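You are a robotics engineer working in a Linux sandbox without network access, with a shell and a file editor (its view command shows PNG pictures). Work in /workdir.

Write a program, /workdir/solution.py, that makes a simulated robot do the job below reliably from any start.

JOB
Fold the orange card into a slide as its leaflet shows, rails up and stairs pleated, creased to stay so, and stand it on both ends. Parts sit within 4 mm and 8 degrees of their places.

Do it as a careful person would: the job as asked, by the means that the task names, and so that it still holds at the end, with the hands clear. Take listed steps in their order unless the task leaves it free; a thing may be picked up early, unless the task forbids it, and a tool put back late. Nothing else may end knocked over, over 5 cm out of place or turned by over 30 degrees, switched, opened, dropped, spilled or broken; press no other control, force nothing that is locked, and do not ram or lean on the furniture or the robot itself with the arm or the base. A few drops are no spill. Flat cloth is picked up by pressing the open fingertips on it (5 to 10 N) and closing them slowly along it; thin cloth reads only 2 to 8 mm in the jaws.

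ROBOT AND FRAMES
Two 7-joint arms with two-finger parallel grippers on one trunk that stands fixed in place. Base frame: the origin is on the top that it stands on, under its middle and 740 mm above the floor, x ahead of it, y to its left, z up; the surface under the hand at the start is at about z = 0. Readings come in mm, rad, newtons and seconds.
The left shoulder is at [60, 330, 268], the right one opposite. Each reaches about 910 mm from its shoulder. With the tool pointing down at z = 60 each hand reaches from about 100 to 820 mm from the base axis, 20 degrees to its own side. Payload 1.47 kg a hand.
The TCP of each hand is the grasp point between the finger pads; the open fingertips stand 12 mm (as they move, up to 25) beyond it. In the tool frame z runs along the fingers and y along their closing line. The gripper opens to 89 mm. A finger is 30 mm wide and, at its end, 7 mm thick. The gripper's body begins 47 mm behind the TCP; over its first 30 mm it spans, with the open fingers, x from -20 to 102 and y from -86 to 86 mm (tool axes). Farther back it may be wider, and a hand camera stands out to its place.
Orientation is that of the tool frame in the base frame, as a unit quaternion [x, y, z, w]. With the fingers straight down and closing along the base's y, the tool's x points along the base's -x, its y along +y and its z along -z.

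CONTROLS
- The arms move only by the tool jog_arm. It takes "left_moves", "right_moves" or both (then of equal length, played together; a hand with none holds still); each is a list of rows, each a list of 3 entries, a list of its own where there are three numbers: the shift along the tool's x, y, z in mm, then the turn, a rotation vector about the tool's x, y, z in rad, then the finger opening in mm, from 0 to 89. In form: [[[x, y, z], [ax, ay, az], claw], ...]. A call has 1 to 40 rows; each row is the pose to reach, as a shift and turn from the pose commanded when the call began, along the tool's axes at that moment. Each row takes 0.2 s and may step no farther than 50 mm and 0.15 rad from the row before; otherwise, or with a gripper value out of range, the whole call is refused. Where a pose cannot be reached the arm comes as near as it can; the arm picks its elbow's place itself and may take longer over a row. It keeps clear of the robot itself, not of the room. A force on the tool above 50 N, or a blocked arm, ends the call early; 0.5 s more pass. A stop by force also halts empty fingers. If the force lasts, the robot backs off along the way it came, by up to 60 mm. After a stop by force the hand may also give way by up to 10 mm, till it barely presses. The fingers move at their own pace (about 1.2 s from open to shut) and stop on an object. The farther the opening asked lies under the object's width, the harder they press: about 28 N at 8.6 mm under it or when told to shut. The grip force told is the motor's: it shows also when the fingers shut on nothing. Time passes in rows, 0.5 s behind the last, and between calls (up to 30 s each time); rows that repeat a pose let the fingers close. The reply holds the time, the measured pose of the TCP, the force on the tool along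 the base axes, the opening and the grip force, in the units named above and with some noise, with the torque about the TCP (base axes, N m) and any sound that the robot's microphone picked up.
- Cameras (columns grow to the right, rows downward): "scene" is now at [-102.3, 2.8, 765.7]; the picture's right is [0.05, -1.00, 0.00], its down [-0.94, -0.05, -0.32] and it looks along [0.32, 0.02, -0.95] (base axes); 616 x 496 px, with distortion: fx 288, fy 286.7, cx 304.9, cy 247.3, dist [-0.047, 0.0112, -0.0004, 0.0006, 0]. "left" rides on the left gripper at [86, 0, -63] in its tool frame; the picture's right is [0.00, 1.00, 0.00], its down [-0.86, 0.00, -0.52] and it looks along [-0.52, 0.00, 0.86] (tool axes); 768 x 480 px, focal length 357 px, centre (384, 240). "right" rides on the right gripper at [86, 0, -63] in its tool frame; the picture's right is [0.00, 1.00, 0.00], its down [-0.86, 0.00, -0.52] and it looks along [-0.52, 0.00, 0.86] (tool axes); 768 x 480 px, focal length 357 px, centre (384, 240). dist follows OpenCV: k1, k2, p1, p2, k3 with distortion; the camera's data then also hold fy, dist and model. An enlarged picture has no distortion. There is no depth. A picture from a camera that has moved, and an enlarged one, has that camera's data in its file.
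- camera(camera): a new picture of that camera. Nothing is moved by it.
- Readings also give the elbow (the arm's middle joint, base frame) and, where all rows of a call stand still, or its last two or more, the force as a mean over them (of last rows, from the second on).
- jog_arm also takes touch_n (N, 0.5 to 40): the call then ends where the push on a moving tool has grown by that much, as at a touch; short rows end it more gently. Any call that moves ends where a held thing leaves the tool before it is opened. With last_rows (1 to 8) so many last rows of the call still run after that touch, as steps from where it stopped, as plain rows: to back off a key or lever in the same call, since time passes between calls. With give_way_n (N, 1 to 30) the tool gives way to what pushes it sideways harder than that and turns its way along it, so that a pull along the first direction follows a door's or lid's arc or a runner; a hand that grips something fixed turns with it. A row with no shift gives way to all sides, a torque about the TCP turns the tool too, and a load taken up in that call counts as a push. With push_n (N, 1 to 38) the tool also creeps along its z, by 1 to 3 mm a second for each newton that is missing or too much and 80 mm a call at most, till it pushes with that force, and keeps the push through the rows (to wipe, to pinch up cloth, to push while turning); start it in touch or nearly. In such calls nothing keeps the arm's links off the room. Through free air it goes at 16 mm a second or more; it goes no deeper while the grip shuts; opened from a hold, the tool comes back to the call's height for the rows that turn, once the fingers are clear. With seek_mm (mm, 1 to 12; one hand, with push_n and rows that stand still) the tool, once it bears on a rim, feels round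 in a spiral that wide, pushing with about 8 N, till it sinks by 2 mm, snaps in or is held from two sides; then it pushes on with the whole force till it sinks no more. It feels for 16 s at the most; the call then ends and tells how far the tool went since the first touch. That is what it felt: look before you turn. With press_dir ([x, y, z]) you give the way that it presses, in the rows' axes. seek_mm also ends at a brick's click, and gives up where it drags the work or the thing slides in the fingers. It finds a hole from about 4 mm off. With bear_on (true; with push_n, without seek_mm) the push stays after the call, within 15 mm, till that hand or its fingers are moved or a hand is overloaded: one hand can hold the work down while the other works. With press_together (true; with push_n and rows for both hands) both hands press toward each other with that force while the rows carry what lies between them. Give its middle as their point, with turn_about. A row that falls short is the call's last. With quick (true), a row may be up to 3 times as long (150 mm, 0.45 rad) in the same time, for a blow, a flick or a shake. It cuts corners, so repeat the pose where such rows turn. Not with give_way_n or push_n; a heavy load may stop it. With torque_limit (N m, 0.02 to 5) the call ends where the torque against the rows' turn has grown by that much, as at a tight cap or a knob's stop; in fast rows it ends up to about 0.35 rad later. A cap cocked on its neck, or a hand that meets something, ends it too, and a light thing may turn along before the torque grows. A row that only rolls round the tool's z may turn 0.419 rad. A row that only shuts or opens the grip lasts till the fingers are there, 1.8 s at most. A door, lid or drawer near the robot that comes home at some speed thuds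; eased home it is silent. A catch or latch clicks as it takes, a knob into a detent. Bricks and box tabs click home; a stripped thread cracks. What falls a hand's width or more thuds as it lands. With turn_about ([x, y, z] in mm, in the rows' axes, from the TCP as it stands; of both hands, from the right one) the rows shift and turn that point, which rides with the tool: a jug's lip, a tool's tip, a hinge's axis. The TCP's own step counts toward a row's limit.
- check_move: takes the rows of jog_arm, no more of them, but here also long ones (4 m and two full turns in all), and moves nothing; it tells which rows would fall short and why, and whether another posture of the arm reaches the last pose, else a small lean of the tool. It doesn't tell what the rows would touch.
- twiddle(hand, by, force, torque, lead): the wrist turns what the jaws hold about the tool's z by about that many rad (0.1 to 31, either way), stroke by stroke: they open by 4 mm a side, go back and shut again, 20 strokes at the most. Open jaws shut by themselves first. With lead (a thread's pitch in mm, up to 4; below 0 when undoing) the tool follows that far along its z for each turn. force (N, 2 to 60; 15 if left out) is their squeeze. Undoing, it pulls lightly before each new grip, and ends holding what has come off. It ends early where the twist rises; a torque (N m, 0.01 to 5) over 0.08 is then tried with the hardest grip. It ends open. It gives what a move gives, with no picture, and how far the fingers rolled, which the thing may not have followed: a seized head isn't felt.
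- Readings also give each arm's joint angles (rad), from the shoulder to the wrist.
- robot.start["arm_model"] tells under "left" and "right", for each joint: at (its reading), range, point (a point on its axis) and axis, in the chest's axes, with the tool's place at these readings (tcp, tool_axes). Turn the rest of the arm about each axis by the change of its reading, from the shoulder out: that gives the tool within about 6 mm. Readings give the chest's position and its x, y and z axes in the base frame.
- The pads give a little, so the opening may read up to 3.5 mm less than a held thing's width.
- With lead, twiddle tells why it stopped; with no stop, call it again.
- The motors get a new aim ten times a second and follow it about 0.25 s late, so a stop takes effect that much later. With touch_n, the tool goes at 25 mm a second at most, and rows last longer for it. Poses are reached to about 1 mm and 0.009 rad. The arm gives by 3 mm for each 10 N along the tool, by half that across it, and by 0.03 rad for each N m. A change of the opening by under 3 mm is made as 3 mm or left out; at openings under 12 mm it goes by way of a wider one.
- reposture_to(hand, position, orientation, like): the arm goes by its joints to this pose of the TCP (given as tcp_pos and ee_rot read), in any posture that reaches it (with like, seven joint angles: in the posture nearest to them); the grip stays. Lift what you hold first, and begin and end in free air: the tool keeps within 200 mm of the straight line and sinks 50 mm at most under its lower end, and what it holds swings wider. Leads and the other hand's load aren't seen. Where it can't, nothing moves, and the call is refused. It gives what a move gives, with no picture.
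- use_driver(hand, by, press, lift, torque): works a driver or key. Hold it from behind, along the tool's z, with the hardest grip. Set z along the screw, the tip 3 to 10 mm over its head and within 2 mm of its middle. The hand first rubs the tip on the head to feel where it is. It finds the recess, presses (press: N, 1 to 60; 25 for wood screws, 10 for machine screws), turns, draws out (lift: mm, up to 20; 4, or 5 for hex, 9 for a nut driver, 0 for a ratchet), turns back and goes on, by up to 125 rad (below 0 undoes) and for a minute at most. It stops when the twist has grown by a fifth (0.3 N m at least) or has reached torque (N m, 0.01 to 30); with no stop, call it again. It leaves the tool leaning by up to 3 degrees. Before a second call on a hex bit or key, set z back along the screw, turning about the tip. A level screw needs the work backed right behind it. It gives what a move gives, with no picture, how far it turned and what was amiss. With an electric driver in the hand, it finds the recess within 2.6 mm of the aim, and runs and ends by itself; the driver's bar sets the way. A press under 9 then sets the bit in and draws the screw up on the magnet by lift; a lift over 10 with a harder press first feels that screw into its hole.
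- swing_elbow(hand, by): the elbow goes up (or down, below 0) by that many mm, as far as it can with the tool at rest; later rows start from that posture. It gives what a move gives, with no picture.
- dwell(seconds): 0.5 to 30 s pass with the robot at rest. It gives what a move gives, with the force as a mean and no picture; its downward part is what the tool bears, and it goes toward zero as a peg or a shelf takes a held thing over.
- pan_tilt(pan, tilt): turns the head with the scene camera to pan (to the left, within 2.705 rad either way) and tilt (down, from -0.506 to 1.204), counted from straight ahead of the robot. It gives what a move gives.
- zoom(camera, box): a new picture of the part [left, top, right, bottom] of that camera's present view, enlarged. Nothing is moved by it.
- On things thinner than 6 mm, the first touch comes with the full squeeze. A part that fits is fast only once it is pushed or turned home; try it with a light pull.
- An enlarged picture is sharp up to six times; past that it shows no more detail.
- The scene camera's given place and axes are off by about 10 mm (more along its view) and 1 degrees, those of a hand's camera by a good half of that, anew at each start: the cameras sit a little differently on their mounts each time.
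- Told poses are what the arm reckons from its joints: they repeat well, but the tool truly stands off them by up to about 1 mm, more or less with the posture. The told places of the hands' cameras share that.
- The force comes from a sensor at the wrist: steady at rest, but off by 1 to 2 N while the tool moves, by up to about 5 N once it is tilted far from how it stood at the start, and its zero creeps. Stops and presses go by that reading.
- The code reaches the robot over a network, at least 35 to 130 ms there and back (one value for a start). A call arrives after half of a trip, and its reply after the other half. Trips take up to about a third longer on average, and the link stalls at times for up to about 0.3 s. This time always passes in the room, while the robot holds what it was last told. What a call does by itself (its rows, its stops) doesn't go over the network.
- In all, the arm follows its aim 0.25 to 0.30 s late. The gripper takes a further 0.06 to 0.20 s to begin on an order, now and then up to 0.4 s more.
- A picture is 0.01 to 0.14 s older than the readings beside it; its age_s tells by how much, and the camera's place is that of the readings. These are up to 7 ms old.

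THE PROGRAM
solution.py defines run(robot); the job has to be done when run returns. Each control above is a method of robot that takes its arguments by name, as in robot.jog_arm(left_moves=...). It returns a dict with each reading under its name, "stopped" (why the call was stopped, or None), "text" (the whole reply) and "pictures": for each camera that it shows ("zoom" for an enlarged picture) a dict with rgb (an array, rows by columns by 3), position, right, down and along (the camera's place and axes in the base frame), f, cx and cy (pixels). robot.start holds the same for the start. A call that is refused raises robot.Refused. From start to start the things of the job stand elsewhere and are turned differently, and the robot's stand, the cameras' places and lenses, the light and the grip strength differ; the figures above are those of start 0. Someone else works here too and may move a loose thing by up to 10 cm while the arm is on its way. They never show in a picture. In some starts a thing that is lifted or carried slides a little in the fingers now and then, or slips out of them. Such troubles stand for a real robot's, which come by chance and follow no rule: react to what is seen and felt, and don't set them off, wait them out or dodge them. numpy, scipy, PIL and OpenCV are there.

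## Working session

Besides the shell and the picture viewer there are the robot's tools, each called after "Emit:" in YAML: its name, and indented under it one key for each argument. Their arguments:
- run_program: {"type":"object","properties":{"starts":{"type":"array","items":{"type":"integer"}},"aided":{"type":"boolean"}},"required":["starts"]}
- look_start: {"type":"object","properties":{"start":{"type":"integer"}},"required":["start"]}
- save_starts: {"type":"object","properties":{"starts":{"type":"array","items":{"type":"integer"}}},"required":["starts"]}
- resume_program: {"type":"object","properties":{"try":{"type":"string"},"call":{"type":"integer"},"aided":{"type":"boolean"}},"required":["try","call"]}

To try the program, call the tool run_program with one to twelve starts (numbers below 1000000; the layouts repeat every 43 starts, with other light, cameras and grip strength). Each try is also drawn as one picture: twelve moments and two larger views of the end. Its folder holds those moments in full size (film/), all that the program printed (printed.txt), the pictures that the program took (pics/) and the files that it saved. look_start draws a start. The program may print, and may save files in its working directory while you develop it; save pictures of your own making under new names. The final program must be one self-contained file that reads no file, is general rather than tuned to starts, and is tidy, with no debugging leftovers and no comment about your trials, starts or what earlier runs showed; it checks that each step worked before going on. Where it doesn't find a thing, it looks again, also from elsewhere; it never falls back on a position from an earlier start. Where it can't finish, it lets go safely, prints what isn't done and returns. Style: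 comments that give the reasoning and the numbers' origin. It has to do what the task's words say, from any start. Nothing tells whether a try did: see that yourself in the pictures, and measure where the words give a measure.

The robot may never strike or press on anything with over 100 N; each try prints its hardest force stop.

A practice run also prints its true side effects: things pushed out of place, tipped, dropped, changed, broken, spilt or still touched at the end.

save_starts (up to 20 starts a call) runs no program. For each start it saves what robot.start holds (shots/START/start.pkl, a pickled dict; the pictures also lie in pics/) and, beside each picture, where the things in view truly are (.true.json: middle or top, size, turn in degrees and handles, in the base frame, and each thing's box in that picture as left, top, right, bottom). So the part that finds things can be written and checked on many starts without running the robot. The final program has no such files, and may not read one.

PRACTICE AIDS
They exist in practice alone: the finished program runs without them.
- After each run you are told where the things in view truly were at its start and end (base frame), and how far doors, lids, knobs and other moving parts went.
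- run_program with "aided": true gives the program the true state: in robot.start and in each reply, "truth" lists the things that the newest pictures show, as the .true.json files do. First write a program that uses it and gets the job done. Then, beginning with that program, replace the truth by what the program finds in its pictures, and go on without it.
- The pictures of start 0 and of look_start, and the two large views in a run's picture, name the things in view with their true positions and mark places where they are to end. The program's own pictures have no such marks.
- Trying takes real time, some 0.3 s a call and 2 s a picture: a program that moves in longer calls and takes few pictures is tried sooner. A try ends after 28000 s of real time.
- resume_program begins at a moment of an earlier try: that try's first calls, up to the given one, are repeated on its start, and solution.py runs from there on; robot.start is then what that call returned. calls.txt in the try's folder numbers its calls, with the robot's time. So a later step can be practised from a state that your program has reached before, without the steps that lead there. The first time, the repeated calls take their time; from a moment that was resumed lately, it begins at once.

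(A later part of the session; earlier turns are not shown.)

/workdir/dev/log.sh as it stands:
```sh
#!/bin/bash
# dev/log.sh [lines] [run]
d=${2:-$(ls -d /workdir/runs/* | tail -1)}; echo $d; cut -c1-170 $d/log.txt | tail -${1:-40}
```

Emit:
run_program:
  starts: [15,18,19,20,21,22,23,25,26,27,28,29]
  aided: true

```text
start 15: the program ran to its end; ended at 788 s after 384 calls; force stops 0; side effects: none; picture: runs/061_start15/film.png
truly, at the start (base frame, mm): orange card slide middle [110.0, 168.0, 1.0], turned 59.0 degrees; slide leaflet middle [441.0, 122.0, 133.0], turned -79.0 degrees; orange card slide middle riser middle [210.0, 335.0, 1.0], turned to -0.0 degrees (shut -94.0, open 0.0); orange card slide upper tread middle [195.0, 311.0, 1.0], turned to -0.0 degrees (shut 94.0, open 0.0); orange card slide top riser middle [181.0, 287.0, 1.0], turned to -0.0 degrees (shut -94.0, open 0.0); orange card slide near rail middle [139.0, 152.0, 1.0], turned to 0.0 degrees (shut 92.0, open 0.0)
truly, at the end (base frame, mm): orange card slide middle [60.0, -632.0, 46.0], turned -80.0 degrees; water chute middle [438.0, -567.0, 48.0], turned -90.0 degrees; beaded lane line middle [375.0, -575.0, 23.0], turned -90.0 degrees; wooden parts holder middle [410.0, -575.0, 44.0], turned -90.0 degrees; slide tower middle [275.0, -580.0, 41.0], turned -90.0 degrees
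truly, parts that move: orange card slide middle riser turns from -94 (shut) to 0 (open) degrees: -0 at the start, -140 to 3.5 on the way, -82.3 at the end; orange card slide upper tread turns from 94 (shut) to 0 (open) degrees: -0 at the start, -1.1 to 152.9 on the way, 88 at the end; orange card slide top riser turns from -94 (shut) to 0 (open) degrees: -0 at the start, -140 to 0.1 on the way, -81.6 at the end; orange card slide near rail turns from 92 (shut) to 0 (open) degrees: 0 at the start, -0.1 to 141.6 on the way, 84.2 at the end; orange card slide lower tread turns from 94 (shut) to 0 (open) degrees: -0 at the start, -0.2 to 148.6 on the way, 87.4 at the end; orange card slide bottom riser turns from -94 (shut) to 0 (open) degrees: -0 at the start, -140 to 1.8 on the way, -83.4 at the end; orange card slide platform turns from -42 (shut) to 0 (open) degrees: -0 at the start, -79 to 0.1 on the way, -43.6 at the end; orange card slide far rail turns from 92 (shut) to 0 (open) degrees: 0 at the start, -0.7 to 142.3 on the way, 81.8 at the end

start 18: the program ran to its end; ended at 463 s after 244 calls; force stops 0; side effects: card slide is still touched; picture: runs/061_start18/film.png
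truly, at the start (base frame, mm): orange card slide middle [104.0, 106.0, 1.0], turned 71.0 degrees; slide leaflet middle [411.0, 73.0, 133.0], turned -106.0 degrees; orange card slide near rail middle [135.0, 96.0, 1.0], turned to 0.0 degrees (shut 92.0, open 0.0); orange card slide bottom riser middle [184.0, 343.0, 1.0], turned to -0.0 degrees (shut -94.0, open 0.0); orange card slide lower tread middle [175.0, 316.0, 1.0], turned to -0.0 degrees (shut 94.0, open 0.0)
truly, at the end (base frame, mm): orange card slide middle [385.0, -168.0, 530.0], turned -46.0 degrees; orange card slide near rail middle [400.0, -155.0, 504.0], turned to 0.0 degrees (shut 92.0, open 0.0); orange card slide far rail middle [370.0, -184.0, 544.0], turned to 81.9 degrees (shut 92.0, open 0.0); orange card slide platform middle [456.0, -241.0, 529.0], turned to 0.2 degrees (shut -42.0, open 0.0); orange card slide top riser middle [481.0, -267.0, 529.0], turned to 0.3 degrees (shut -94.0, open 0.0); orange card slide upper tread middle [500.0, -288.0, 529.0], turned to 0.1 degrees (shut 94.0, open 0.0); orange card slide middle riser middle [520.0, -308.0, 529.0], turned to 0.0 degrees (shut -94.0, open 0.0); orange card slide lower tread middle [539.0, -328.0, 528.0], turned to 0.0 degrees (shut 94.0, open 0.0); orange card slide bottom riser middle [558.0, -348.0, 528.0], turned to 0.0 degrees (shut -94.0, open 0.0)
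truly, parts that move: orange card slide near rail turns from 92 (shut) to 0 (open) degrees: 0 at the start, 0 to 0 on the way, 0 at the end; orange card slide bottom riser turns from -94 (shut) to 0 (open) degrees: -0 at the start, -0 to -0 on the way, 0 at the end; orange card slide lower tread turns from 94 (shut) to 0 (open) degrees: -0 at the start, -0 to -0 on the way, 0 at the end; orange card slide middle riser turns from -94 (shut) to 0 (open) degrees: -0 at the start, -0 to -0 on the way, 0 at the end; orange card slide upper tread turns from 94 (shut) to 0 (open) degrees: -0 at the start, -0 to 0.1 on the way, 0.1 at the end; orange card slide top riser turns from -94 (shut) to 0 (open) degrees: -0 at the start, -0 to 0.3 on the way, 0.3 at the end; orange card slide platform turns from -42 (shut) to 0 (open) degrees: -0 at the start, -0.4 to 0.2 on the way, 0.2 at the end; orange card slide far rail turns from 92 (shut) to 0 (open) degrees: 0 at the start, 0 to 137.4 on the way, 81.9 at the end
FAILED Trouble('a rail does not stay up')

start 19: the program ran to its end; ended at 747 s after 366 calls; force stops 0; side effects: none; picture: runs/061_start19/film.png
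truly, at the start (base frame, mm): orange card slide middle [54.0, -143.0, 1.0], turned 70.0 degrees; orange card slide lower tread middle [131.0, 65.0, 1.0], turned to -0.0 degrees (shut 94.0, open 0.0); orange card slide bottom riser middle [141.0, 91.0, 1.0], turned to -0.0 degrees (shut -94.0, open 0.0); orange card slide middle riser middle [121.0, 39.0, 1.0], turned to -0.0 degrees (shut -94.0, open 0.0); orange card slide upper tread middle [111.0, 13.0, 1.0], turned to -0.0 degrees (shut 94.0, open 0.0); orange card slide top riser middle [102.0, -14.0, 1.0], turned to -0.0 degrees (shut -94.0, open 0.0); orange card slide platform middle [89.0, -47.0, 1.0], turned to -0.0 degrees (shut -42.0, open 0.0)
truly, at the end (base frame, mm): orange card slide middle [-125.0, -354.0, 45.0], turned -99.0 degrees
truly, parts that move: orange card slide lower tread turns from 94 (shut) to 0 (open) degrees: -0 at the start, -0.2 to 147.4 on the way, 86.9 at the end; orange card slide bottom riser turns from -94 (shut) to 0 (open) degrees: -0 at the start, -140 to 0.5 on the way, -83.4 at the end; orange card slide middle riser turns from -94 (shut) to 0 (open) degrees: -0 at the start, -140 to 0.9 on the way, -82.7 at the end; orange card slide upper tread turns from 94 (shut) to 0 (open) degrees: -0 at the start, -0.4 to 150.2 on the way, 85.9 at the end; orange card slide top riser turns from -94 (shut) to 0 (open) degrees: -0 at the start, -140 to 0.9 on the way, -82.1 at the end; orange card slide platform turns from -42 (shut) to 0 (open) degrees: -0 at the start, -78.8 to 0.3 on the way, -40 at the end; orange card slide far rail turns from 92 (shut) to 0 (open) degrees: 0 at the start, -1 to 147.7 on the way, 88 at the end; orange card slide near rail turns from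 92 (shut) to 0 (open) degrees: 0 at the start, 0 to 150.6 on the way, 85.5 at the end

start 20: the program ran to its end; ended at 546 s after 278 calls; force stops 0; side effects: card slide is still touched; picture: runs/061_start20/film.png
truly, at the start (base frame, mm): orange card slide middle [152.0, 13.0, 1.0], turned -83.0 degrees; slide leaflet middle [428.0, -176.0, 133.0], turned -110.0 degrees; orange card slide upper tread middle [172.0, -152.0, 1.0], turned to -0.0 degrees (shut 94.0, open 0.0); orange card slide top riser middle [169.0, -124.0, 1.0], turned to -0.0 degrees (shut -94.0, open 0.0); orange card slide middle riser middle [175.0, -180.0, 1.0], turned to -0.0 degrees (shut -94.0, open 0.0); orange card slide platform middle [164.0, -88.0, 1.0], turned to -0.0 degrees (shut -42.0, open 0.0); orange card slide lower tread middle [179.0, -208.0, 1.0], turned to -0.0 degrees (shut 94.0, open 0.0); orange card slide bottom riser middle [182.0, -235.0, 1.0], turned to -0.0 degrees (shut -94.0, open 0.0); orange card slide far rail middle [184.0, 16.0, 1.0], turned to 0.0 degrees (shut 92.0, open 0.0); orange card slide near rail middle [120.0, 8.0, 1.0], turned to 0.0 degrees (shut 92.0, open 0.0)
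truly, at the end (base frame, mm): orange card slide middle [384.0, 169.0, 532.0], turned 48.0 degrees; orange card slide near rail middle [401.0, 155.0, 517.0], turned to 79.0 degrees (shut 92.0, open 0.0); orange card slide far rail middle [377.0, 175.0, 556.0], turned to 85.6 degrees (shut 92.0, open 0.0); orange card slide platform middle [453.0, 244.0, 537.0], turned to -0.0 degrees (shut -42.0, open 0.0); orange card slide top riser middle [477.0, 271.0, 538.0], turned to -0.6 degrees (shut -94.0, open 0.0); orange card slide upper tread middle [495.0, 292.0, 539.0], turned to -0.3 degrees (shut 94.0, open 0.0); orange card slide middle riser middle [514.0, 313.0, 540.0], turned to -0.1 degrees (shut -94.0, open 0.0); orange card slide lower tread middle [533.0, 333.0, 541.0], turned to -0.0 degrees (shut 94.0, open 0.0); orange card slide bottom riser middle [551.0, 354.0, 542.0], turned to -0.0 degrees (shut -94.0, open 0.0)
truly, parts that move: orange card slide upper tread turns from 94 (shut) to 0 (open) degrees: -0 at the start, -0.3 to 0.1 on the way, -0.3 at the end; orange card slide top riser turns from -94 (shut) to 0 (open) degrees: -0 at the start, -0.6 to 0.1 on the way, -0.6 at the end; orange card slide middle riser turns from -94 (shut) to 0 (open) degrees: -0 at the start, -0.1 to -0 on the way, -0.1 at the end; orange card slide platform turns from -42 (shut) to 0 (open) degrees: -0 at the start, -0.3 to 0.5 on the way, -0 at the end; orange card slide lower tread turns from 94 (shut) to 0 (open) degrees: -0 at the start, -0 to -0 on the way, -0 at the end; orange card slide bottom riser turns from -94 (shut) to 0 (open) degrees: -0 at the start, -0 to -0 on the way, -0 at the end; orange card slide far rail turns from 92 (shut) to 0 (open) degrees: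 0 at the start, -1.7 to 144.1 on the way, 85.6 at the end; orange card slide near rail turns from 92 (shut) to 0 (open) degrees: 0 at the start, 0 to 133 on the way, 79 at the end
FAILED Trouble('a rail does not stay up')

start 21: the program ran to its end; ended at 774 s after 361 calls; force stops 0; side effects: none; picture: runs/061_start21/film.png
truly, at the start (base frame, mm): orange card slide middle [162.0, -5.0, 1.0], turned -90.0 degrees; slide leaflet middle [382.0, -90.0, 133.0], turned -71.0 degrees; orange card slide middle riser middle [163.0, -199.0, 1.0], turned to -0.0 degrees (shut -94.0, open 0.0); orange card slide upper tread middle [163.0, -171.0, 1.0], turned to -0.0 degrees (shut 94.0, open 0.0); orange card slide lower tread middle [164.0, -227.0, 1.0], turned to -0.0 degrees (shut 94.0, open 0.0); orange card slide top riser middle [163.0, -143.0, 1.0], turned to -0.0 degrees (shut -94.0, open 0.0); orange card slide bottom riser middle [164.0, -255.0, 1.0], turned to -0.0 degrees (shut -94.0, open 0.0); orange card slide platform middle [163.0, -107.0, 1.0], turned to -0.0 degrees (shut -42.0, open 0.0); orange card slide far rail middle [194.0, -6.0, 1.0], turned to 0.0 degrees (shut 92.0, open 0.0); orange card slide near rail middle [130.0, -6.0, 1.0], turned to 0.0 degrees (shut 92.0, open 0.0)
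truly, at the end (base frame, mm): orange card slide middle [259.0, 365.0, 46.0], turned -85.0 degrees; water chute middle [438.0, -617.0, 48.0], turned -90.0 degrees; beaded lane line middle [375.0, -625.0, 23.0], turned -90.0 degrees; wooden parts holder middle [410.0, -625.0, 44.0], turned -90.0 degrees
truly, parts that move: orange card slide middle riser turns from -94 (shut) to 0 (open) degrees: -0 at the start, -140 to 0.3 on the way, -82.3 at the end; orange card slide upper tread turns from 94 (shut) to 0 (open) degrees: -0 at the start, -1.6 to 149.7 on the way, 85.8 at the end; orange card slide lower tread turns from 94 (shut) to 0 (open) degrees: -0 at the start, -0.1 to 150.2 on the way, 88.5 at the end; orange card slide top riser turns from -94 (shut) to 0 (open) degrees: -0 at the start, -139.4 to 0.7 on the way, -81.2 at the end; orange card slide bottom riser turns from -94 (shut) to 0 (open) degrees: -0 at the start, -140 to 0.2 on the way, -83.4 at the end; orange card slide platform turns from -42 (shut) to 0 (open) degrees: -0 at the start, -79.3 to 0.1 on the way, -43.8 at the end; orange card slide far rail turns from 92 (shut) to 0 (open) degrees: 0 at the start, -0.1 to 146.1 on the way, 87.1 at the end; orange card slide near rail turns from 92 (shut) to 0 (open) degrees: 0 at the start, -0.6 to 142.6 on the way, 84.4 at the end

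start 22: the program ran to its end; ended at 244 s after 157 calls; force stops 0; side effects: card slide is still touched; picture: runs/061_start22/film.png
truly, at the start (base frame, mm): orange card slide middle [142.0, -32.0, 1.0], turned -89.0 degrees; slide leaflet middle [469.0, -205.0, 133.0], turned -97.0 degrees; orange card slide lower tread middle [146.0, -254.0, 1.0], turned to -0.0 degrees (shut 94.0, open 0.0); orange card slide bottom riser middle [146.0, -282.0, 1.0], turned to -0.0 degrees (shut -94.0, open 0.0); orange card slide middle riser middle [145.0, -226.0, 1.0], turned to -0.0 degrees (shut -94.0, open 0.0); orange card slide upper tread middle [145.0, -198.0, 1.0], turned to -0.0 degrees (shut 94.0, open 0.0); orange card slide top riser middle [144.0, -170.0, 1.0], turned to -0.0 degrees (shut -94.0, open 0.0); orange card slide platform middle [144.0, -134.0, 1.0], turned to -0.0 degrees (shut -42.0, open 0.0); orange card slide far rail middle [174.0, -33.0, 1.0], turned to 0.0 degrees (shut 92.0, open 0.0); orange card slide near rail middle [110.0, -34.0, 1.0], turned to 0.0 degrees (shut 92.0, open 0.0)
truly, at the end (base frame, mm): orange card slide middle [387.0, -161.0, 534.0], turned -42.0 degrees; orange card slide far rail middle [404.0, -143.0, 554.0], turned to -0.0 degrees (shut 92.0, open 0.0); orange card slide near rail middle [371.0, -182.0, 514.0], turned to 0.0 degrees (shut 92.0, open 0.0); orange card slide platform middle [462.0, -230.0, 539.0], turned to -0.0 degrees (shut -42.0, open 0.0); orange card slide top riser middle [489.0, -255.0, 541.0], turned to 0.0 degrees (shut -94.0, open 0.0); orange card slide upper tread middle [509.0, -273.0, 542.0], turned to -0.0 degrees (shut 94.0, open 0.0); orange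 card slide middle riser middle [530.0, -292.0, 543.0], turned to 0.0 degrees (shut -94.0, open 0.0); orange card slide lower tread middle [551.0, -311.0, 545.0], turned to 0.0 degrees (shut 94.0, open 0.0); orange card slide bottom riser middle [571.0, -330.0, 546.0], turned to -0.0 degrees (shut -94.0, open 0.0)
truly, parts that move: orange card slide lower tread turns from 94 (shut) to 0 (open) degrees: -0 at the start, -0 to -0 on the way, 0 at the end; orange card slide bottom riser turns from -94 (shut) to 0 (open) degrees: -0 at the start, -0 to -0 on the way, -0 at the end; orange card slide middle riser turns from -94 (shut) to 0 (open) degrees: -0 at the start, -0 to -0 on the way, 0 at the end; orange card slide upper tread turns from 94 (shut) to 0 (open) degrees: -0 at the start, -0 to -0 on the way, -0 at the end; orange card slide top riser turns from -94 (shut) to 0 (open) degrees: -0 at the start, -0 to -0 on the way, 0 at the end; orange card slide platform turns from -42 (shut) to 0 (open) degrees: -0 at the start, -0.2 to 0.3 on the way, -0 at the end; orange card slide far rail turns from 92 (shut) to 0 (open) degrees: 0 at the start, 0 to 0 on the way, -0 at the end; orange card slide near rail turns from 92 (shut) to 0 (open) degrees: 0 at the start, 0 to 0 on the way, 0 at the end
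FAILED Trouble('the card is not as it should be in the hand')

start 23: the program ran to its end; ended at 681 s after 329 calls; force stops 0; side effects: none; picture: runs/061_start23/film.png
truly, at the start (base frame, mm): orange card slide middle [133.0, -26.0, 1.0], turned 47.0 degrees; slide leaflet middle [453.0, -186.0, 133.0], turned -71.0 degrees; orange card slide bottom riser middle [304.0, 157.0, 1.0], turned to -0.0 degrees (shut -94.0, open 0.0); orange card slide lower tread middle [284.0, 136.0, 1.0], turned to -0.0 degrees (shut 94.0, open 0.0); orange card slide middle riser middle [265.0, 116.0, 1.0], turned to -0.0 degrees (shut -94.0, open 0.0); orange card slide upper tread middle [246.0, 95.0, 1.0], turned to -0.0 degrees (shut 94.0, open 0.0); orange card slide top riser middle [227.0, 75.0, 1.0], turned to -0.0 degrees (shut -94.0, open 0.0); orange card slide platform middle [202.0, 48.0, 1.0], turned to -0.0 degrees (shut -42.0, open 0.0); orange card slide near rail middle [157.0, -47.0, 1.0], turned to 0.0 degrees (shut 92.0, open 0.0); orange card slide far rail middle [110.0, -3.0, 1.0], turned to 0.0 degrees (shut 92.0, open 0.0)
truly, at the end (base frame, mm): orange card slide middle [66.0, -521.0, 43.0], turned -95.0 degrees; water chute middle [438.0, -767.0, 48.0], turned -90.0 degrees
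truly, parts that move: orange card slide bottom riser turns from -94 (shut) to 0 (open) degrees: -0 at the start, -63.2 to 1.3 on the way, -35.5 at the end; orange card slide lower tread turns from 94 (shut) to 0 (open) degrees: -0 at the start, -38.3 to 148.5 on the way, -8.1 at the end; orange card slide middle riser turns from -94 (shut) to 0 (open) degrees: -0 at the start, -140 to 1.4 on the way, -80.2 at the end; orange card slide upper tread turns from 94 (shut) to 0 (open) degrees: -0 at the start, -1.4 to 152.3 on the way, 99.1 at the end; orange card slide top riser turns from -94 (shut) to 0 (open) degrees: -0 at the start, -140 to -0 on the way, -63.7 at the end; orange card slide platform turns from -42 (shut) to 0 (open) degrees: -0 at the start, -78.6 to 0.1 on the way, -35.9 at the end; orange card slide near rail turns from 92 (shut) to 0 (open) degrees: 0 at the start, 0 to 138.3 on the way, 82.1 at the end; orange card slide far rail turns from 92 (shut) to 0 (open) degrees: 0 at the start, -1.1 to 140.4 on the way, 83.1 at the end
FAILED Trouble('the slide does not stand on both ends')

start 25: the program ran to its end; ended at 733 s after 365 calls; force stops 0; side effects: none; picture: runs/061_start25/film.png
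truly, at the start (base frame, mm): orange card slide middle [100.0, -81.0, 1.0], turned 94.0 degrees; orange card slide near rail middle [133.0, -78.0, 1.0], turned to 0.0 degrees (shut 92.0, open 0.0); orange card slide platform middle [94.0, 21.0, 1.0], turned to -0.0 degrees (shut -42.0, open 0.0); orange card slide top riser middle [92.0, 57.0, 1.0], turned to -0.0 degrees (shut -94.0, open 0.0); orange card slide upper tread middle [90.0, 85.0, 1.0], turned to -0.0 degrees (shut 94.0, open 0.0); orange card slide far rail middle [68.0, -82.0, 1.0], turned to 0.0 degrees (shut 92.0, open 0.0); orange card slide middle riser middle [88.0, 113.0, 1.0], turned to -0.0 degrees (shut -94.0, open 0.0)
truly, at the end (base frame, mm): orange card slide middle [149.0, -161.0, 46.0], turned 99.0 degrees
truly, parts that move: orange card slide near rail turns from 92 (shut) to 0 (open) degrees: 0 at the start, 0 to 149 on the way, 88.8 at the end; orange card slide platform turns from -42 (shut) to 0 (open) degrees: -0 at the start, -79.4 to 0.2 on the way, -43.8 at the end; orange card slide top riser turns from -94 (shut) to 0 (open) degrees: -0 at the start, -140 to -0 on the way, -81.5 at the end; orange card slide upper tread turns from 94 (shut) to 0 (open) degrees: -0 at the start, -1 to 153.9 on the way, 88.3 at the end; orange card slide far rail turns from 92 (shut) to 0 (open) degrees: 0 at the start, -0.7 to 144.7 on the way, 85.9 at the end; orange card slide middle riser turns from -94 (shut) to 0 (open) degrees: -0 at the start, -140 to 2.9 on the way, -82.2 at the end; orange card slide lower tread turns from 94 (shut) to 0 (open) degrees: -0 at the start, -0.2 to 148.1 on the way, 87.1 at the end; orange card slide bottom riser turns from -94 (shut) to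 0 (open) degrees: -0 at the start, -140 to 1.6 on the way, -83.4 at the end

start 26: the program ran to its end; ended at 195 s after 131 calls; force stops 0; side effects: card slide is still touched; picture: runs/061_start26/film.png
truly, at the start (base frame, mm): orange card slide middle [141.0, 19.0, 1.0], turned -116.0 degrees; orange card slide far rail middle [170.0, 4.0, 1.0], turned to 0.0 degrees (shut 92.0, open 0.0); orange card slide platform middle [97.0, -73.0, 1.0], turned to -0.0 degrees (shut -42.0, open 0.0); orange card slide near rail middle [111.0, 32.0, 1.0], turned to 0.0 degrees (shut 92.0, open 0.0); orange card slide top riser middle [81.0, -106.0, 1.0], turned to -0.0 degrees (shut -94.0, open 0.0); orange card slide upper tread middle [69.0, -131.0, 1.0], turned to -0.0 degrees (shut 94.0, open 0.0)
truly, at the end (base frame, mm): orange card slide middle [478.0, -182.0, 268.0], turned -53.0 degrees; orange card slide far rail middle [505.0, -179.0, 286.0], turned to 0.0 degrees (shut 92.0, open 0.0); orange card slide near rail middle [452.0, -186.0, 249.0], turned to 0.1 degrees (shut 92.0, open 0.0); orange card slide platform middle [527.0, -249.0, 209.0], turned to -0.6 degrees (shut -42.0, open 0.0); orange card slide top riser middle [545.0, -272.0, 188.0], turned to -0.0 degrees (shut -94.0, open 0.0); orange card slide upper tread middle [559.0, -290.0, 172.0], turned to 0.0 degrees (shut 94.0, open 0.0); orange card slide middle riser middle [572.0, -308.0, 155.0], turned to 0.0 degrees (shut -94.0, open 0.0); orange card slide lower tread middle [586.0, -326.0, 139.0], turned to -0.0 degrees (shut 94.0, open 0.0); orange card slide bottom riser middle [600.0, -344.0, 122.0], turned to -0.0 degrees (shut -94.0, open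 0.0)
truly, parts that move: orange card slide far rail turns from 92 (shut) to 0 (open) degrees: 0 at the start, 0 to 0 on the way, 0 at the end; orange card slide platform turns from -42 (shut) to 0 (open) degrees: -0 at the start, -0.6 to -0 on the way, -0.6 at the end; orange card slide near rail turns from 92 (shut) to 0 (open) degrees: 0 at the start, 0 to 0.1 on the way, 0.1 at the end; orange card slide top riser turns from -94 (shut) to 0 (open) degrees: -0 at the start, -0 to -0 on the way, -0 at the end; orange card slide upper tread turns from 94 (shut) to 0 (open) degrees: -0 at the start, -0 to -0 on the way, 0 at the end; orange card slide lower tread turns from 94 (shut) to 0 (open) degrees: -0 at the start, -0 to -0 on the way, -0 at the end; orange card slide bottom riser turns from -94 (shut) to 0 (open) degrees: -0 at the start, -0 to -0 on the way, -0 at the end; orange card slide middle riser turns from -94 (shut) to 0 (open) degrees: -0 at the start, -0 to -0 on the way, 0 at the end
FAILED NoWay('the left arm finds no clear way')

start 27: the program ran to its end; ended at 468 s after 247 calls; force stops 0; side effects: card slide is still touched; picture: runs/061_start27/film.png
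truly, at the start (base frame, mm): orange card slide middle [143.0, -6.0, 1.0], turned -64.0 degrees; slide leaflet middle [383.0, -108.0, 133.0], turned -75.0 degrees; orange card slide bottom riser middle [254.0, -230.0, 1.0], turned to -0.0 degrees (shut -94.0, open 0.0); orange card slide lower tread middle [242.0, -205.0, 1.0], turned to -0.0 degrees (shut 94.0, open 0.0); orange card slide middle riser middle [229.0, -180.0, 1.0], turned to -0.0 degrees (shut -94.0, open 0.0); orange card slide upper tread middle [217.0, -155.0, 1.0], turned to -0.0 degrees (shut 94.0, open 0.0); orange card slide top riser middle [204.0, -130.0, 1.0], turned to -0.0 degrees (shut -94.0, open 0.0); orange card slide platform middle [188.0, -98.0, 1.0], turned to -0.0 degrees (shut -42.0, open 0.0); orange card slide far rail middle [172.0, 7.0, 1.0], turned to 0.0 degrees (shut 92.0, open 0.0)
truly, at the end (base frame, mm): orange card slide middle [385.0, -167.0, 530.0], turned -46.0 degrees; orange card slide near rail middle [400.0, -154.0, 505.0], turned to 0.0 degrees (shut 92.0, open 0.0); orange card slide far rail middle [370.0, -183.0, 545.0], turned to 82.0 degrees (shut 92.0, open 0.0); orange card slide platform middle [457.0, -240.0, 530.0], turned to 0.1 degrees (shut -42.0, open 0.0); orange card slide top riser middle [482.0, -266.0, 530.0], turned to 0.9 degrees (shut -94.0, open 0.0); orange card slide upper tread middle [501.0, -286.0, 529.0], turned to 0.5 degrees (shut 94.0, open 0.0); orange card slide middle riser middle [520.0, -307.0, 529.0], turned to 0.1 degrees (shut -94.0, open 0.0); orange card slide lower tread middle [539.0, -327.0, 528.0], turned to 0.0 degrees (shut 94.0, open 0.0); orange card slide bottom riser middle [558.0, -348.0, 528.0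], turned to 0.0 degrees (shut -94.0, open 0.0); slide leaflet middle [383.0, -108.0, 133.0], turned -75.0 degrees
truly, parts that move: orange card slide bottom riser turns from -94 (shut) to 0 (open) degrees: -0 at the start, -0 to -0 on the way, 0 at the end; orange card slide lower tread turns from 94 (shut) to 0 (open) degrees: -0 at the start, -0 to -0 on the way, 0 at the end; orange card slide middle riser turns from -94 (shut) to 0 (open) degrees: -0 at the start, -0 to 0.1 on the way, 0.1 at the end; orange card slide upper tread turns from 94 (shut) to 0 (open) degrees: -0 at the start, -0 to 0.5 on the way, 0.5 at the end; orange card slide top riser turns from -94 (shut) to 0 (open) degrees: -0 at the start, -0.1 to 0.9 on the way, 0.9 at the end; orange card slide platform turns from -42 (shut) to 0 (open) degrees: -0 at the start, -1 to 0.1 on the way, 0.1 at the end; orange card slide far rail turns from 92 (shut) to 0 (open) degrees: 0 at the start, 0 to 137.5 on the way, 82 at the end; orange card slide near rail turns from 92 (shut) to 0 (open) degrees: 0 at the start, 0 to 0 on the way, 0 at the end
FAILED Trouble('a rail does not stay up')

start 28: the program ran to its end; ended at 216 s after 139 calls; force stops 0; side effects: card slide is still touched; picture: runs/061_start28/film.png
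truly, at the start (base frame, mm): orange card slide middle [131.0, 54.0, 1.0], turned 81.0 degrees; slide leaflet middle [440.0, 43.0, 133.0], turned -78.0 degrees; orange card slide bottom riser middle [170.0, 301.0, 1.0], turned to -0.0 degrees (shut -94.0, open 0.0); orange card slide lower tread middle [166.0, 274.0, 1.0], turned to -0.0 degrees (shut 94.0, open 0.0); orange card slide middle riser middle [162.0, 246.0, 1.0], turned to -0.0 degrees (shut -94.0, open 0.0)
truly, at the end (base frame, mm): orange card slide middle [387.0, -168.0, 531.0], turned -46.0 degrees; orange card slide near rail middle [370.0, -186.0, 510.0], turned to 0.0 degrees (shut 92.0, open 0.0); orange card slide far rail middle [406.0, -150.0, 551.0], turned to -1.0 degrees (shut 92.0, open 0.0); orange card slide platform middle [459.0, -241.0, 530.0], turned to -1.1 degrees (shut -42.0, open 0.0); orange card slide top riser middle [484.0, -266.0, 530.0], turned to -0.1 degrees (shut -94.0, open 0.0); orange card slide upper tread middle [504.0, -286.0, 529.0], turned to -0.0 degrees (shut 94.0, open 0.0); orange card slide middle riser middle [524.0, -306.0, 529.0], turned to 0.0 degrees (shut -94.0, open 0.0); orange card slide lower tread middle [543.0, -326.0, 528.0], turned to -0.0 degrees (shut 94.0, open 0.0); orange card slide bottom riser middle [563.0, -345.0, 528.0], turned to -0.0 degrees (shut -94.0, open 0.0)
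truly, parts that move: orange card slide bottom riser turns from -94 (shut) to 0 (open) degrees: -0 at the start, -0 to -0 on the way, -0 at the end; orange card slide lower tread turns from 94 (shut) to 0 (open) degrees: -0 at the start, -0 to -0 on the way, -0 at the end; orange card slide middle riser turns from -94 (shut) to 0 (open) degrees: -0 at the start, -0 to -0 on the way, 0 at the end; orange card slide upper tread turns from 94 (shut) to 0 (open) degrees: -0 at the start, -0 to -0 on the way, -0 at the end; orange card slide top riser turns from -94 (shut) to 0 (open) degrees: -0 at the start, -0.1 to -0 on the way, -0.1 at the end; orange card slide platform turns from -42 (shut) to 0 (open) degrees: -0 at the start, -1.1 to -0 on the way, -1.1 at the end; orange card slide near rail turns from 92 (shut) to 0 (open) degrees: 0 at the start, 0 to 0 on the way, 0 at the end; orange card slide far rail turns from 92 (shut) to 0 (open) degrees: 0 at the start, -1 to 0 on the way, -1 at the end
FAILED Trouble('the card is not as it should be in the hand')

start 29: the program ran to its end; ended at 741 s after 355 calls; force stops 0; side effects: none; picture: runs/061_start29/film.png
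truly, at the start (base frame, mm): orange card slide middle [101.0, 75.0, 1.0], turned -93.0 degrees; slide leaflet middle [419.0, -18.0, 133.0], turned -81.0 degrees; orange card slide far rail middle [133.0, 72.0, 1.0], turned to 0.0 degrees (shut 92.0, open 0.0); orange card slide platform middle [96.0, -27.0, 1.0], turned to -0.0 degrees (shut -42.0, open 0.0); orange card slide top riser middle [94.0, -63.0, 1.0], turned to -0.0 degrees (shut -94.0, open 0.0); orange card slide upper tread middle [92.0, -91.0, 1.0], turned to -0.0 degrees (shut 94.0, open 0.0); orange card slide near rail middle [69.0, 76.0, 1.0], turned to 0.0 degrees (shut 92.0, open 0.0)
truly, at the end (base frame, mm): orange card slide middle [200.0, 376.0, 45.0], turned -65.0 degrees; water chute middle [438.0, -567.0, 48.0], turned -90.0 degrees; beaded lane line middle [375.0, -575.0, 23.0], turned -90.0 degrees; wooden parts holder middle [410.0, -575.0, 44.0], turned -90.0 degrees; slide tower middle [275.0, -580.0, 41.0], turned -90.0 degrees
truly, parts that move: orange card slide far rail turns from 92 (shut) to 0 (open) degrees: 0 at the start, 0 to 142.3 on the way, 84.7 at the end; orange card slide platform turns from -42 (shut) to 0 (open) degrees: -0 at the start, -79 to 0.1 on the way, -43.3 at the end; orange card slide top riser turns from -94 (shut) to 0 (open) degrees: -0 at the start, -139.7 to 0.4 on the way, -81.2 at the end; orange card slide upper tread turns from 94 (shut) to 0 (open) degrees: -0 at the start, -1.9 to 153.3 on the way, 88.3 at the end; orange card slide near rail turns from 92 (shut) to 0 (open) degrees: 0 at the start, 0 to 142.7 on the way, 84.6 at the end; orange card slide lower tread turns from 94 (shut) to 0 (open) degrees: -0 at the start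, -0.2 to 149.5 on the way, 88.3 at the end; orange card slide middle riser turns from -94 (shut) to 0 (open) degrees: -0 at the start, -140 to 3.3 on the way, -82.1 at the end; orange card slide bottom riser turns from -94 (shut) to 0 (open) degrees: -0 at the start, -140 to 1.9 on the way, -83.3 at the end
```

```bash
cd /workdir; for s in 22 28 26; do dev/log.sh 14 runs/061_start$s; done
```

```text
runs/061_start22
 fit13 t189 n1 match 0.99 moved [ 0.1 -0.1 -0. ] [0. 0. 0.] chute err [ 0.8 -0.2 -0.1] end err [ 0.9 -0.6 -0.1]
> __init__ [<<run_path>.Rig object at 0x7fed5595e120>] t198 call 129
 fit14 t244 n4 match 0.62 moved [-2.6  0.6 -0.2] [0.2 0.2 4. ] chute err [ 0.2 -0.4 -0.2] end err [-0.1 -0.7 -0.6]
 fit15 t244 n4 match 0.62 moved [-2.6  0.5 -0.2] [0.2 0.2 4. ] chute err [ 0.2 -0.4 -0.2] end err [-0.1 -0.6 -0.6]
Traceback (most recent call last):
  File "solution.py", line 1749, in run
    chute=Chute(rig); print([h.q for h in rig.hands],chute.stage[:3,3])
  File "solution.py", line 1343, in __init__
    inspect(rig, views, 5., .5).learn()
  File "solution.py", line 1310, in inspect
    raise Trouble('the card is not as it should be in the hand')
<run_path>.Trouble: the card is not as it should be in the hand

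runs/061_start28
 fit12 t164 n1 match 0.99 moved [ 0.2 -0.2 -0. ] [ 0.  -0.   0.2] chute err [-1.  -0.2 -0.3] end err [-1.3  0.7 -0.7]
> __init__ [<<run_path>.Rig object at 0x7f021435e120>] t173 call 112
 fit13 t216 n4 match 0.51 moved [0.9 0.9 0.7] [ 0.   0.5 -0.2] chute err [-0.1  0.1 -0.5] end err [-1.  -1.2 -1.1]
 fit14 t216 n4 match 0.52 moved [0.9 0.9 0.7] [ 0.   0.5 -0.2] chute err [-0.1  0.1 -0.5] end err [-1.  -1.2 -1.1]
Traceback (most recent call last):
  File "solution.py", line 1749, in run
    chute=Chute(rig); print([h.q for h in rig.hands],chute.stage[:3,3])
  File "solution.py", line 1343, in __init__
    inspect(rig, views, 5., .5).learn()
  File "solution.py", line 1310, in inspect
    raise Trouble('the card is not as it should be in the hand')
<run_path>.Trouble: the card is not as it should be in the hand

runs/061_start26
   refused reposture_to it found no way there; nothing moved
   refused reposture_to it found no way there; nothing moved
Traceback (most recent call last):
  File "solution.py", line 1749, in run
    chute=Chute(rig); print([h.q for h in rig.hands],chute.stage[:3,3])
  File "solution.py", line 1340, in __init__
    rig.reach(hand, way, gap)
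  File "solution.py", line 830, in reach
    self.travel(hand, [q for _, q in options[:6]])
  File "solution.py", line 814, in travel
    raise NoWay(f'the {hand.side} arm finds no clear way')
<run_path>.NoWay: the left arm finds no clear way
```

```bash
cd /workdir; dev/log.sh 48 runs/061_start23
```

```text
runs/061_start23
     folds [-0.5 -0.1 -0.  -0.1 -0.1  0.2 83.2 78.9] true [-0.5, -0.2, -0.0, -0.0, -0.0, -0.0, 83.1, 82.1]
> __init__ [<<run_path>.Rig object at 0x7fa081886120>] t424 call 221
 fit21 t448 n1 match 1.00 moved [3.1 2.2 0.7] [-0.3  0.3  0.6] chute err [2.6 3.2 0.3] end err [ 3.1  3.9 -0.4]
     folds [-47.5  -0.3   0.6  -0.1  -0.1   0.2  83.2  78.9] true [-47.6, -0.3, -0.1, -0.0, -0.0, -0.0, 83.1, 82.1]
> hand_over [182.0] t448 call 238
 fit22 t456 n1 match 1.00 moved [-1.7 -4.6  1.1] [0.4 0.4 0.7] chute err [0.9 0.4 0.4] end err [ 1.2  3.5 -0.7]
     folds [-47.8  -0.3  -0.1  -0.1  -0.1   0.2  83.2  78.9] true [-47.6, -0.3, -0.1, -0.0, -0.0, -0.0, 83.1, 82.1]
> hand_over [176.5] t456 call 244
 fit23 t464 n1 match 0.95 moved [0.  1.7 0.3] [-0.1  0.1 -0.5] chute err [1.1 1.7 0.4] end err [ 0.9  2.8 -1.8]
     folds [-47.5  -0.3  -0.7  -0.   -0.1   0.2  83.2  78.9] true [-47.6, -0.3, -0.1, -0.0, -0.0, -0.0, 83.1, 82.1]
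[array([-0.7, -0.6,  0.9,  2.1,  2. ,  1.5, -0.1]), array([-2.3,  0.6,  2.3,  2.1,  1.1,  1.4, -0.1])]
> pleat [1] t464 call 250
 fit24 t493 n1 match 0.98 moved [-0.4  0.8  0.4] [ 0.1  0.2 -0.6] chute err [ 0.9  1.2 -0.4] end err [ 0.   0.2 -0.4]
     folds [-47.9 -83.7  -0.7   0.    0.    0.3  83.2  78.9] true [-47.6, -83.9, -0.7, -0.0, -0.0, -0.0, 83.1, 82.1]
> pleat [2] t493 call 259
 fit25 t525 n1 match 1.00 moved [-0.5 -0.6  0.5] [ 0.3  0.2 -0.1] chute err [ 0.5  0.7 -0.6] end err [ 0.2 -1.2 -0.9]
     folds [-48.2 -84.4  86.8   0.   -0.    0.3  83.2  78.9] true [-47.6, -84.6, 86.3, 0.5, -0.0, -0.0, 83.1, 82.1]
> pleat [3] t525 call 268
 fit26 t555 n1 match 0.98 moved [-0.   0.2  0.2] [ 0.1  0.1 -0.1] chute err [ 0.5  0.8 -0.7] end err [ 0.2 -0.1 -0.7]
     folds [-48.3 -84.5  84.1 -83.4   0.1   0.3  83.2  78.9] true [-47.6, -85.2, 84.3, -83.6, -0.0, -0.0, 83.1, 82.1]
> pleat [4] t555 call 277
 fit27 t589 n1 match 0.99 moved [-0.2  0.1 -0.2] [-0.  -0.1 -0. ] chute err [ 0.3  0.9 -0.7] end err [ 0.6 -0.4 -0.6]
     folds [-48.2 -85.2  86.4 -83.6  86.8   0.3  83.2  78.9] true [-47.6, -86.4, 87.5, -84.5, 87.5, -0.0, 83.1, 82.1]
> pleat [5] t589 call 287
 fit28 t625 n1 match 0.76 moved [-0.3 -0.4 -0.1] [ 0.1 -0.  -0.1] chute err [ 0.   0.3 -0.7] end err [ 1.2 -1.1 18.1]
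     folds [ -48.2  -77.    89.9 -107.7   87.3  -82.3   83.2   78.9] true [-47.6, -76.9, 90.8, -79.9, 2.4, -26.1, 83.1, 82.1]
 fit29 t625 n1 match 0.66 moved [-0.3 -0.3 -0.3] [ 0.1 -0.1 -0.2] chute err [ 0.   0.3 -0.7] end err [-0.5 -1.3 13.5]
     folds [ -48.1  -77.1   89.3 -106.1   77.2  -78.    83.2   78.9] true [-47.6, -76.9, 90.8, -79.9, 2.4, -26.1, 83.1, 82.1]
> hand_over [182.0] t625 call 297
 fit30 t635 n1 match 0.76 moved [ 0.5 -0.4  0.2] [-0.1  0.1  0.3] chute err [0.  0.4 0.4] end err [ 1.4 -0.1 16.1]
     folds [ -47.7  -75.7   88.8 -111.9   84.9  -73.6   83.2   78.9] true [-47.6, -76.9, 90.8, -79.9, 2.4, -26.1, 83.1, 82.1]
 fit31 t635 n1 match 0.67 moved [ 0.4 -0.4  0.3] [-0.1  0.1  0.5] chute err [-0.   0.6  0.4] end err [-2.5  0.6 15.2]
     folds [ -47.7  -76.3   89.4 -113.5   84.3  -81.5   83.2   78.9] true [-47.6, -76.9, 90.8, -79.9, 2.4, -26.1, 83.1, 82.1]
> stand [] t644 call 307
 fit32 t657 n1 match 0.77 moved [ 2.6 -0.6  0.5] [-0.3  0.3  0.1] chute err [-0.5  0.7 -0.2] end err [-0.1 -3.9 14.6]
     folds [ -47.8  -76.    88.5 -111.5   84.8  -72.2   83.2   78.9] true [-47.4, -76.9, 90.2, -79.9, 2.4, -26.1, 83.1, 82.1]
 fit33 t657 n1 match 0.77 moved [ 3.  -0.9  0.5] [-0.3  0.3  0.1] chute err [-0.9  0.3 -0.2] end err [-0.5 -4.1 14.6]
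     folds [ -47.8  -76.1   88.8 -111.8   84.7  -72.3   83.2   78.9] true [-47.4, -76.9, 90.2, -79.9, 2.4, -26.1, 83.1, 82.1]
 fit34 t672 n1 match 0.80 moved [ -0.7   0.5 -24. ] [-0.1 -7.2  0.2] chute err [ 0.3 -0.3 -0.5] end err [ 2.5 -1.8 13.2]
     folds [ -36.7  -63.3   98.6 -113.5   78.8  -72.2   83.2   78.9] true [-35.9, -63.7, 99.1, -80.2, -8.1, -35.5, 83.1, 82.1]
Traceback (most recent call last):
  File "solution.py", line 1752, in run
    pass_to_setter(rig,st); stand(rig); print('DONE',_T['last']['time_s'])
  File "solution.py", line 1616, in stand
    raise Trouble('the slide does not stand on both ends')
<run_path>.Trouble: the slide does not stand on both ends
```

```bash
cd /workdir; cat dev/mont.py; ls runs/061_start22/pics | tail -8; ls runs/061_start28/pics | tail -8; python dev/mont.py /tmp/m.png 2 700 $(ls runs/061_start22/pics/*.png | tail -4) runs/061_start22/fit15.jpg runs/061_start28/fit14.jpg; grep -n "travel\|refused\|>" runs/061_start26/log.txt | tail -30
```

```text
import sys
from PIL import Image
# usage: mont.py out cols width files...
out,cols,w=sys.argv[1],int(sys.argv[2]),int(sys.argv[3]); fs=sys.argv[4:]
ims=[Image.open(f).convert('RGB') for f in fs]; ims=[im.resize((w,int(im.height*w/im.width)),Image.LANCZOS) for im in ims]
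h=max(im.height for im in ims); rows=(len(ims)+cols-1)//cols
W=Image.new('RGB',(w*cols,h*rows))
for k,im in enumerate(ims): W.paste(im,(w*(k%cols),h*(k//cols)))
W.save(out)
173_right.json
173_right.png
176_right.json
176_right.png
180_right.json
180_right.png
183_right.json
183_right.png
152_right.json
152_right.png
156_right.json
156_right.png
159_right.json
159_right.png
163_right.json
163_right.png
1:> survey [] t0 call 0
2:> relocate [] t10 call 8
5:> study ['left'] t38 call 27
9:> study ['right'] t78 call 53
15:> shove [] t128 call 89
19:> take ['left', 1] t170 call 110
21:> __init__ [<<run_path>.Rig object at 0x7f3680b62120>] t189 call 122
22:   refused reposture_to it found no way there; nothing moved
23:   refused reposture_to it found no way there; nothing moved
24:   refused reposture_to it found no way there; nothing moved
25:   refused reposture_to it found no way there; nothing moved
26:   refused reposture_to it found no way there; nothing moved
27:   refused reposture_to it found no way there; nothing moved
35:    self.travel(hand, [q for _, q in options[:6]])
36:  File "solution.py", line 814, in travel
38:<run_path>.NoWay: the left arm finds no clear way
```

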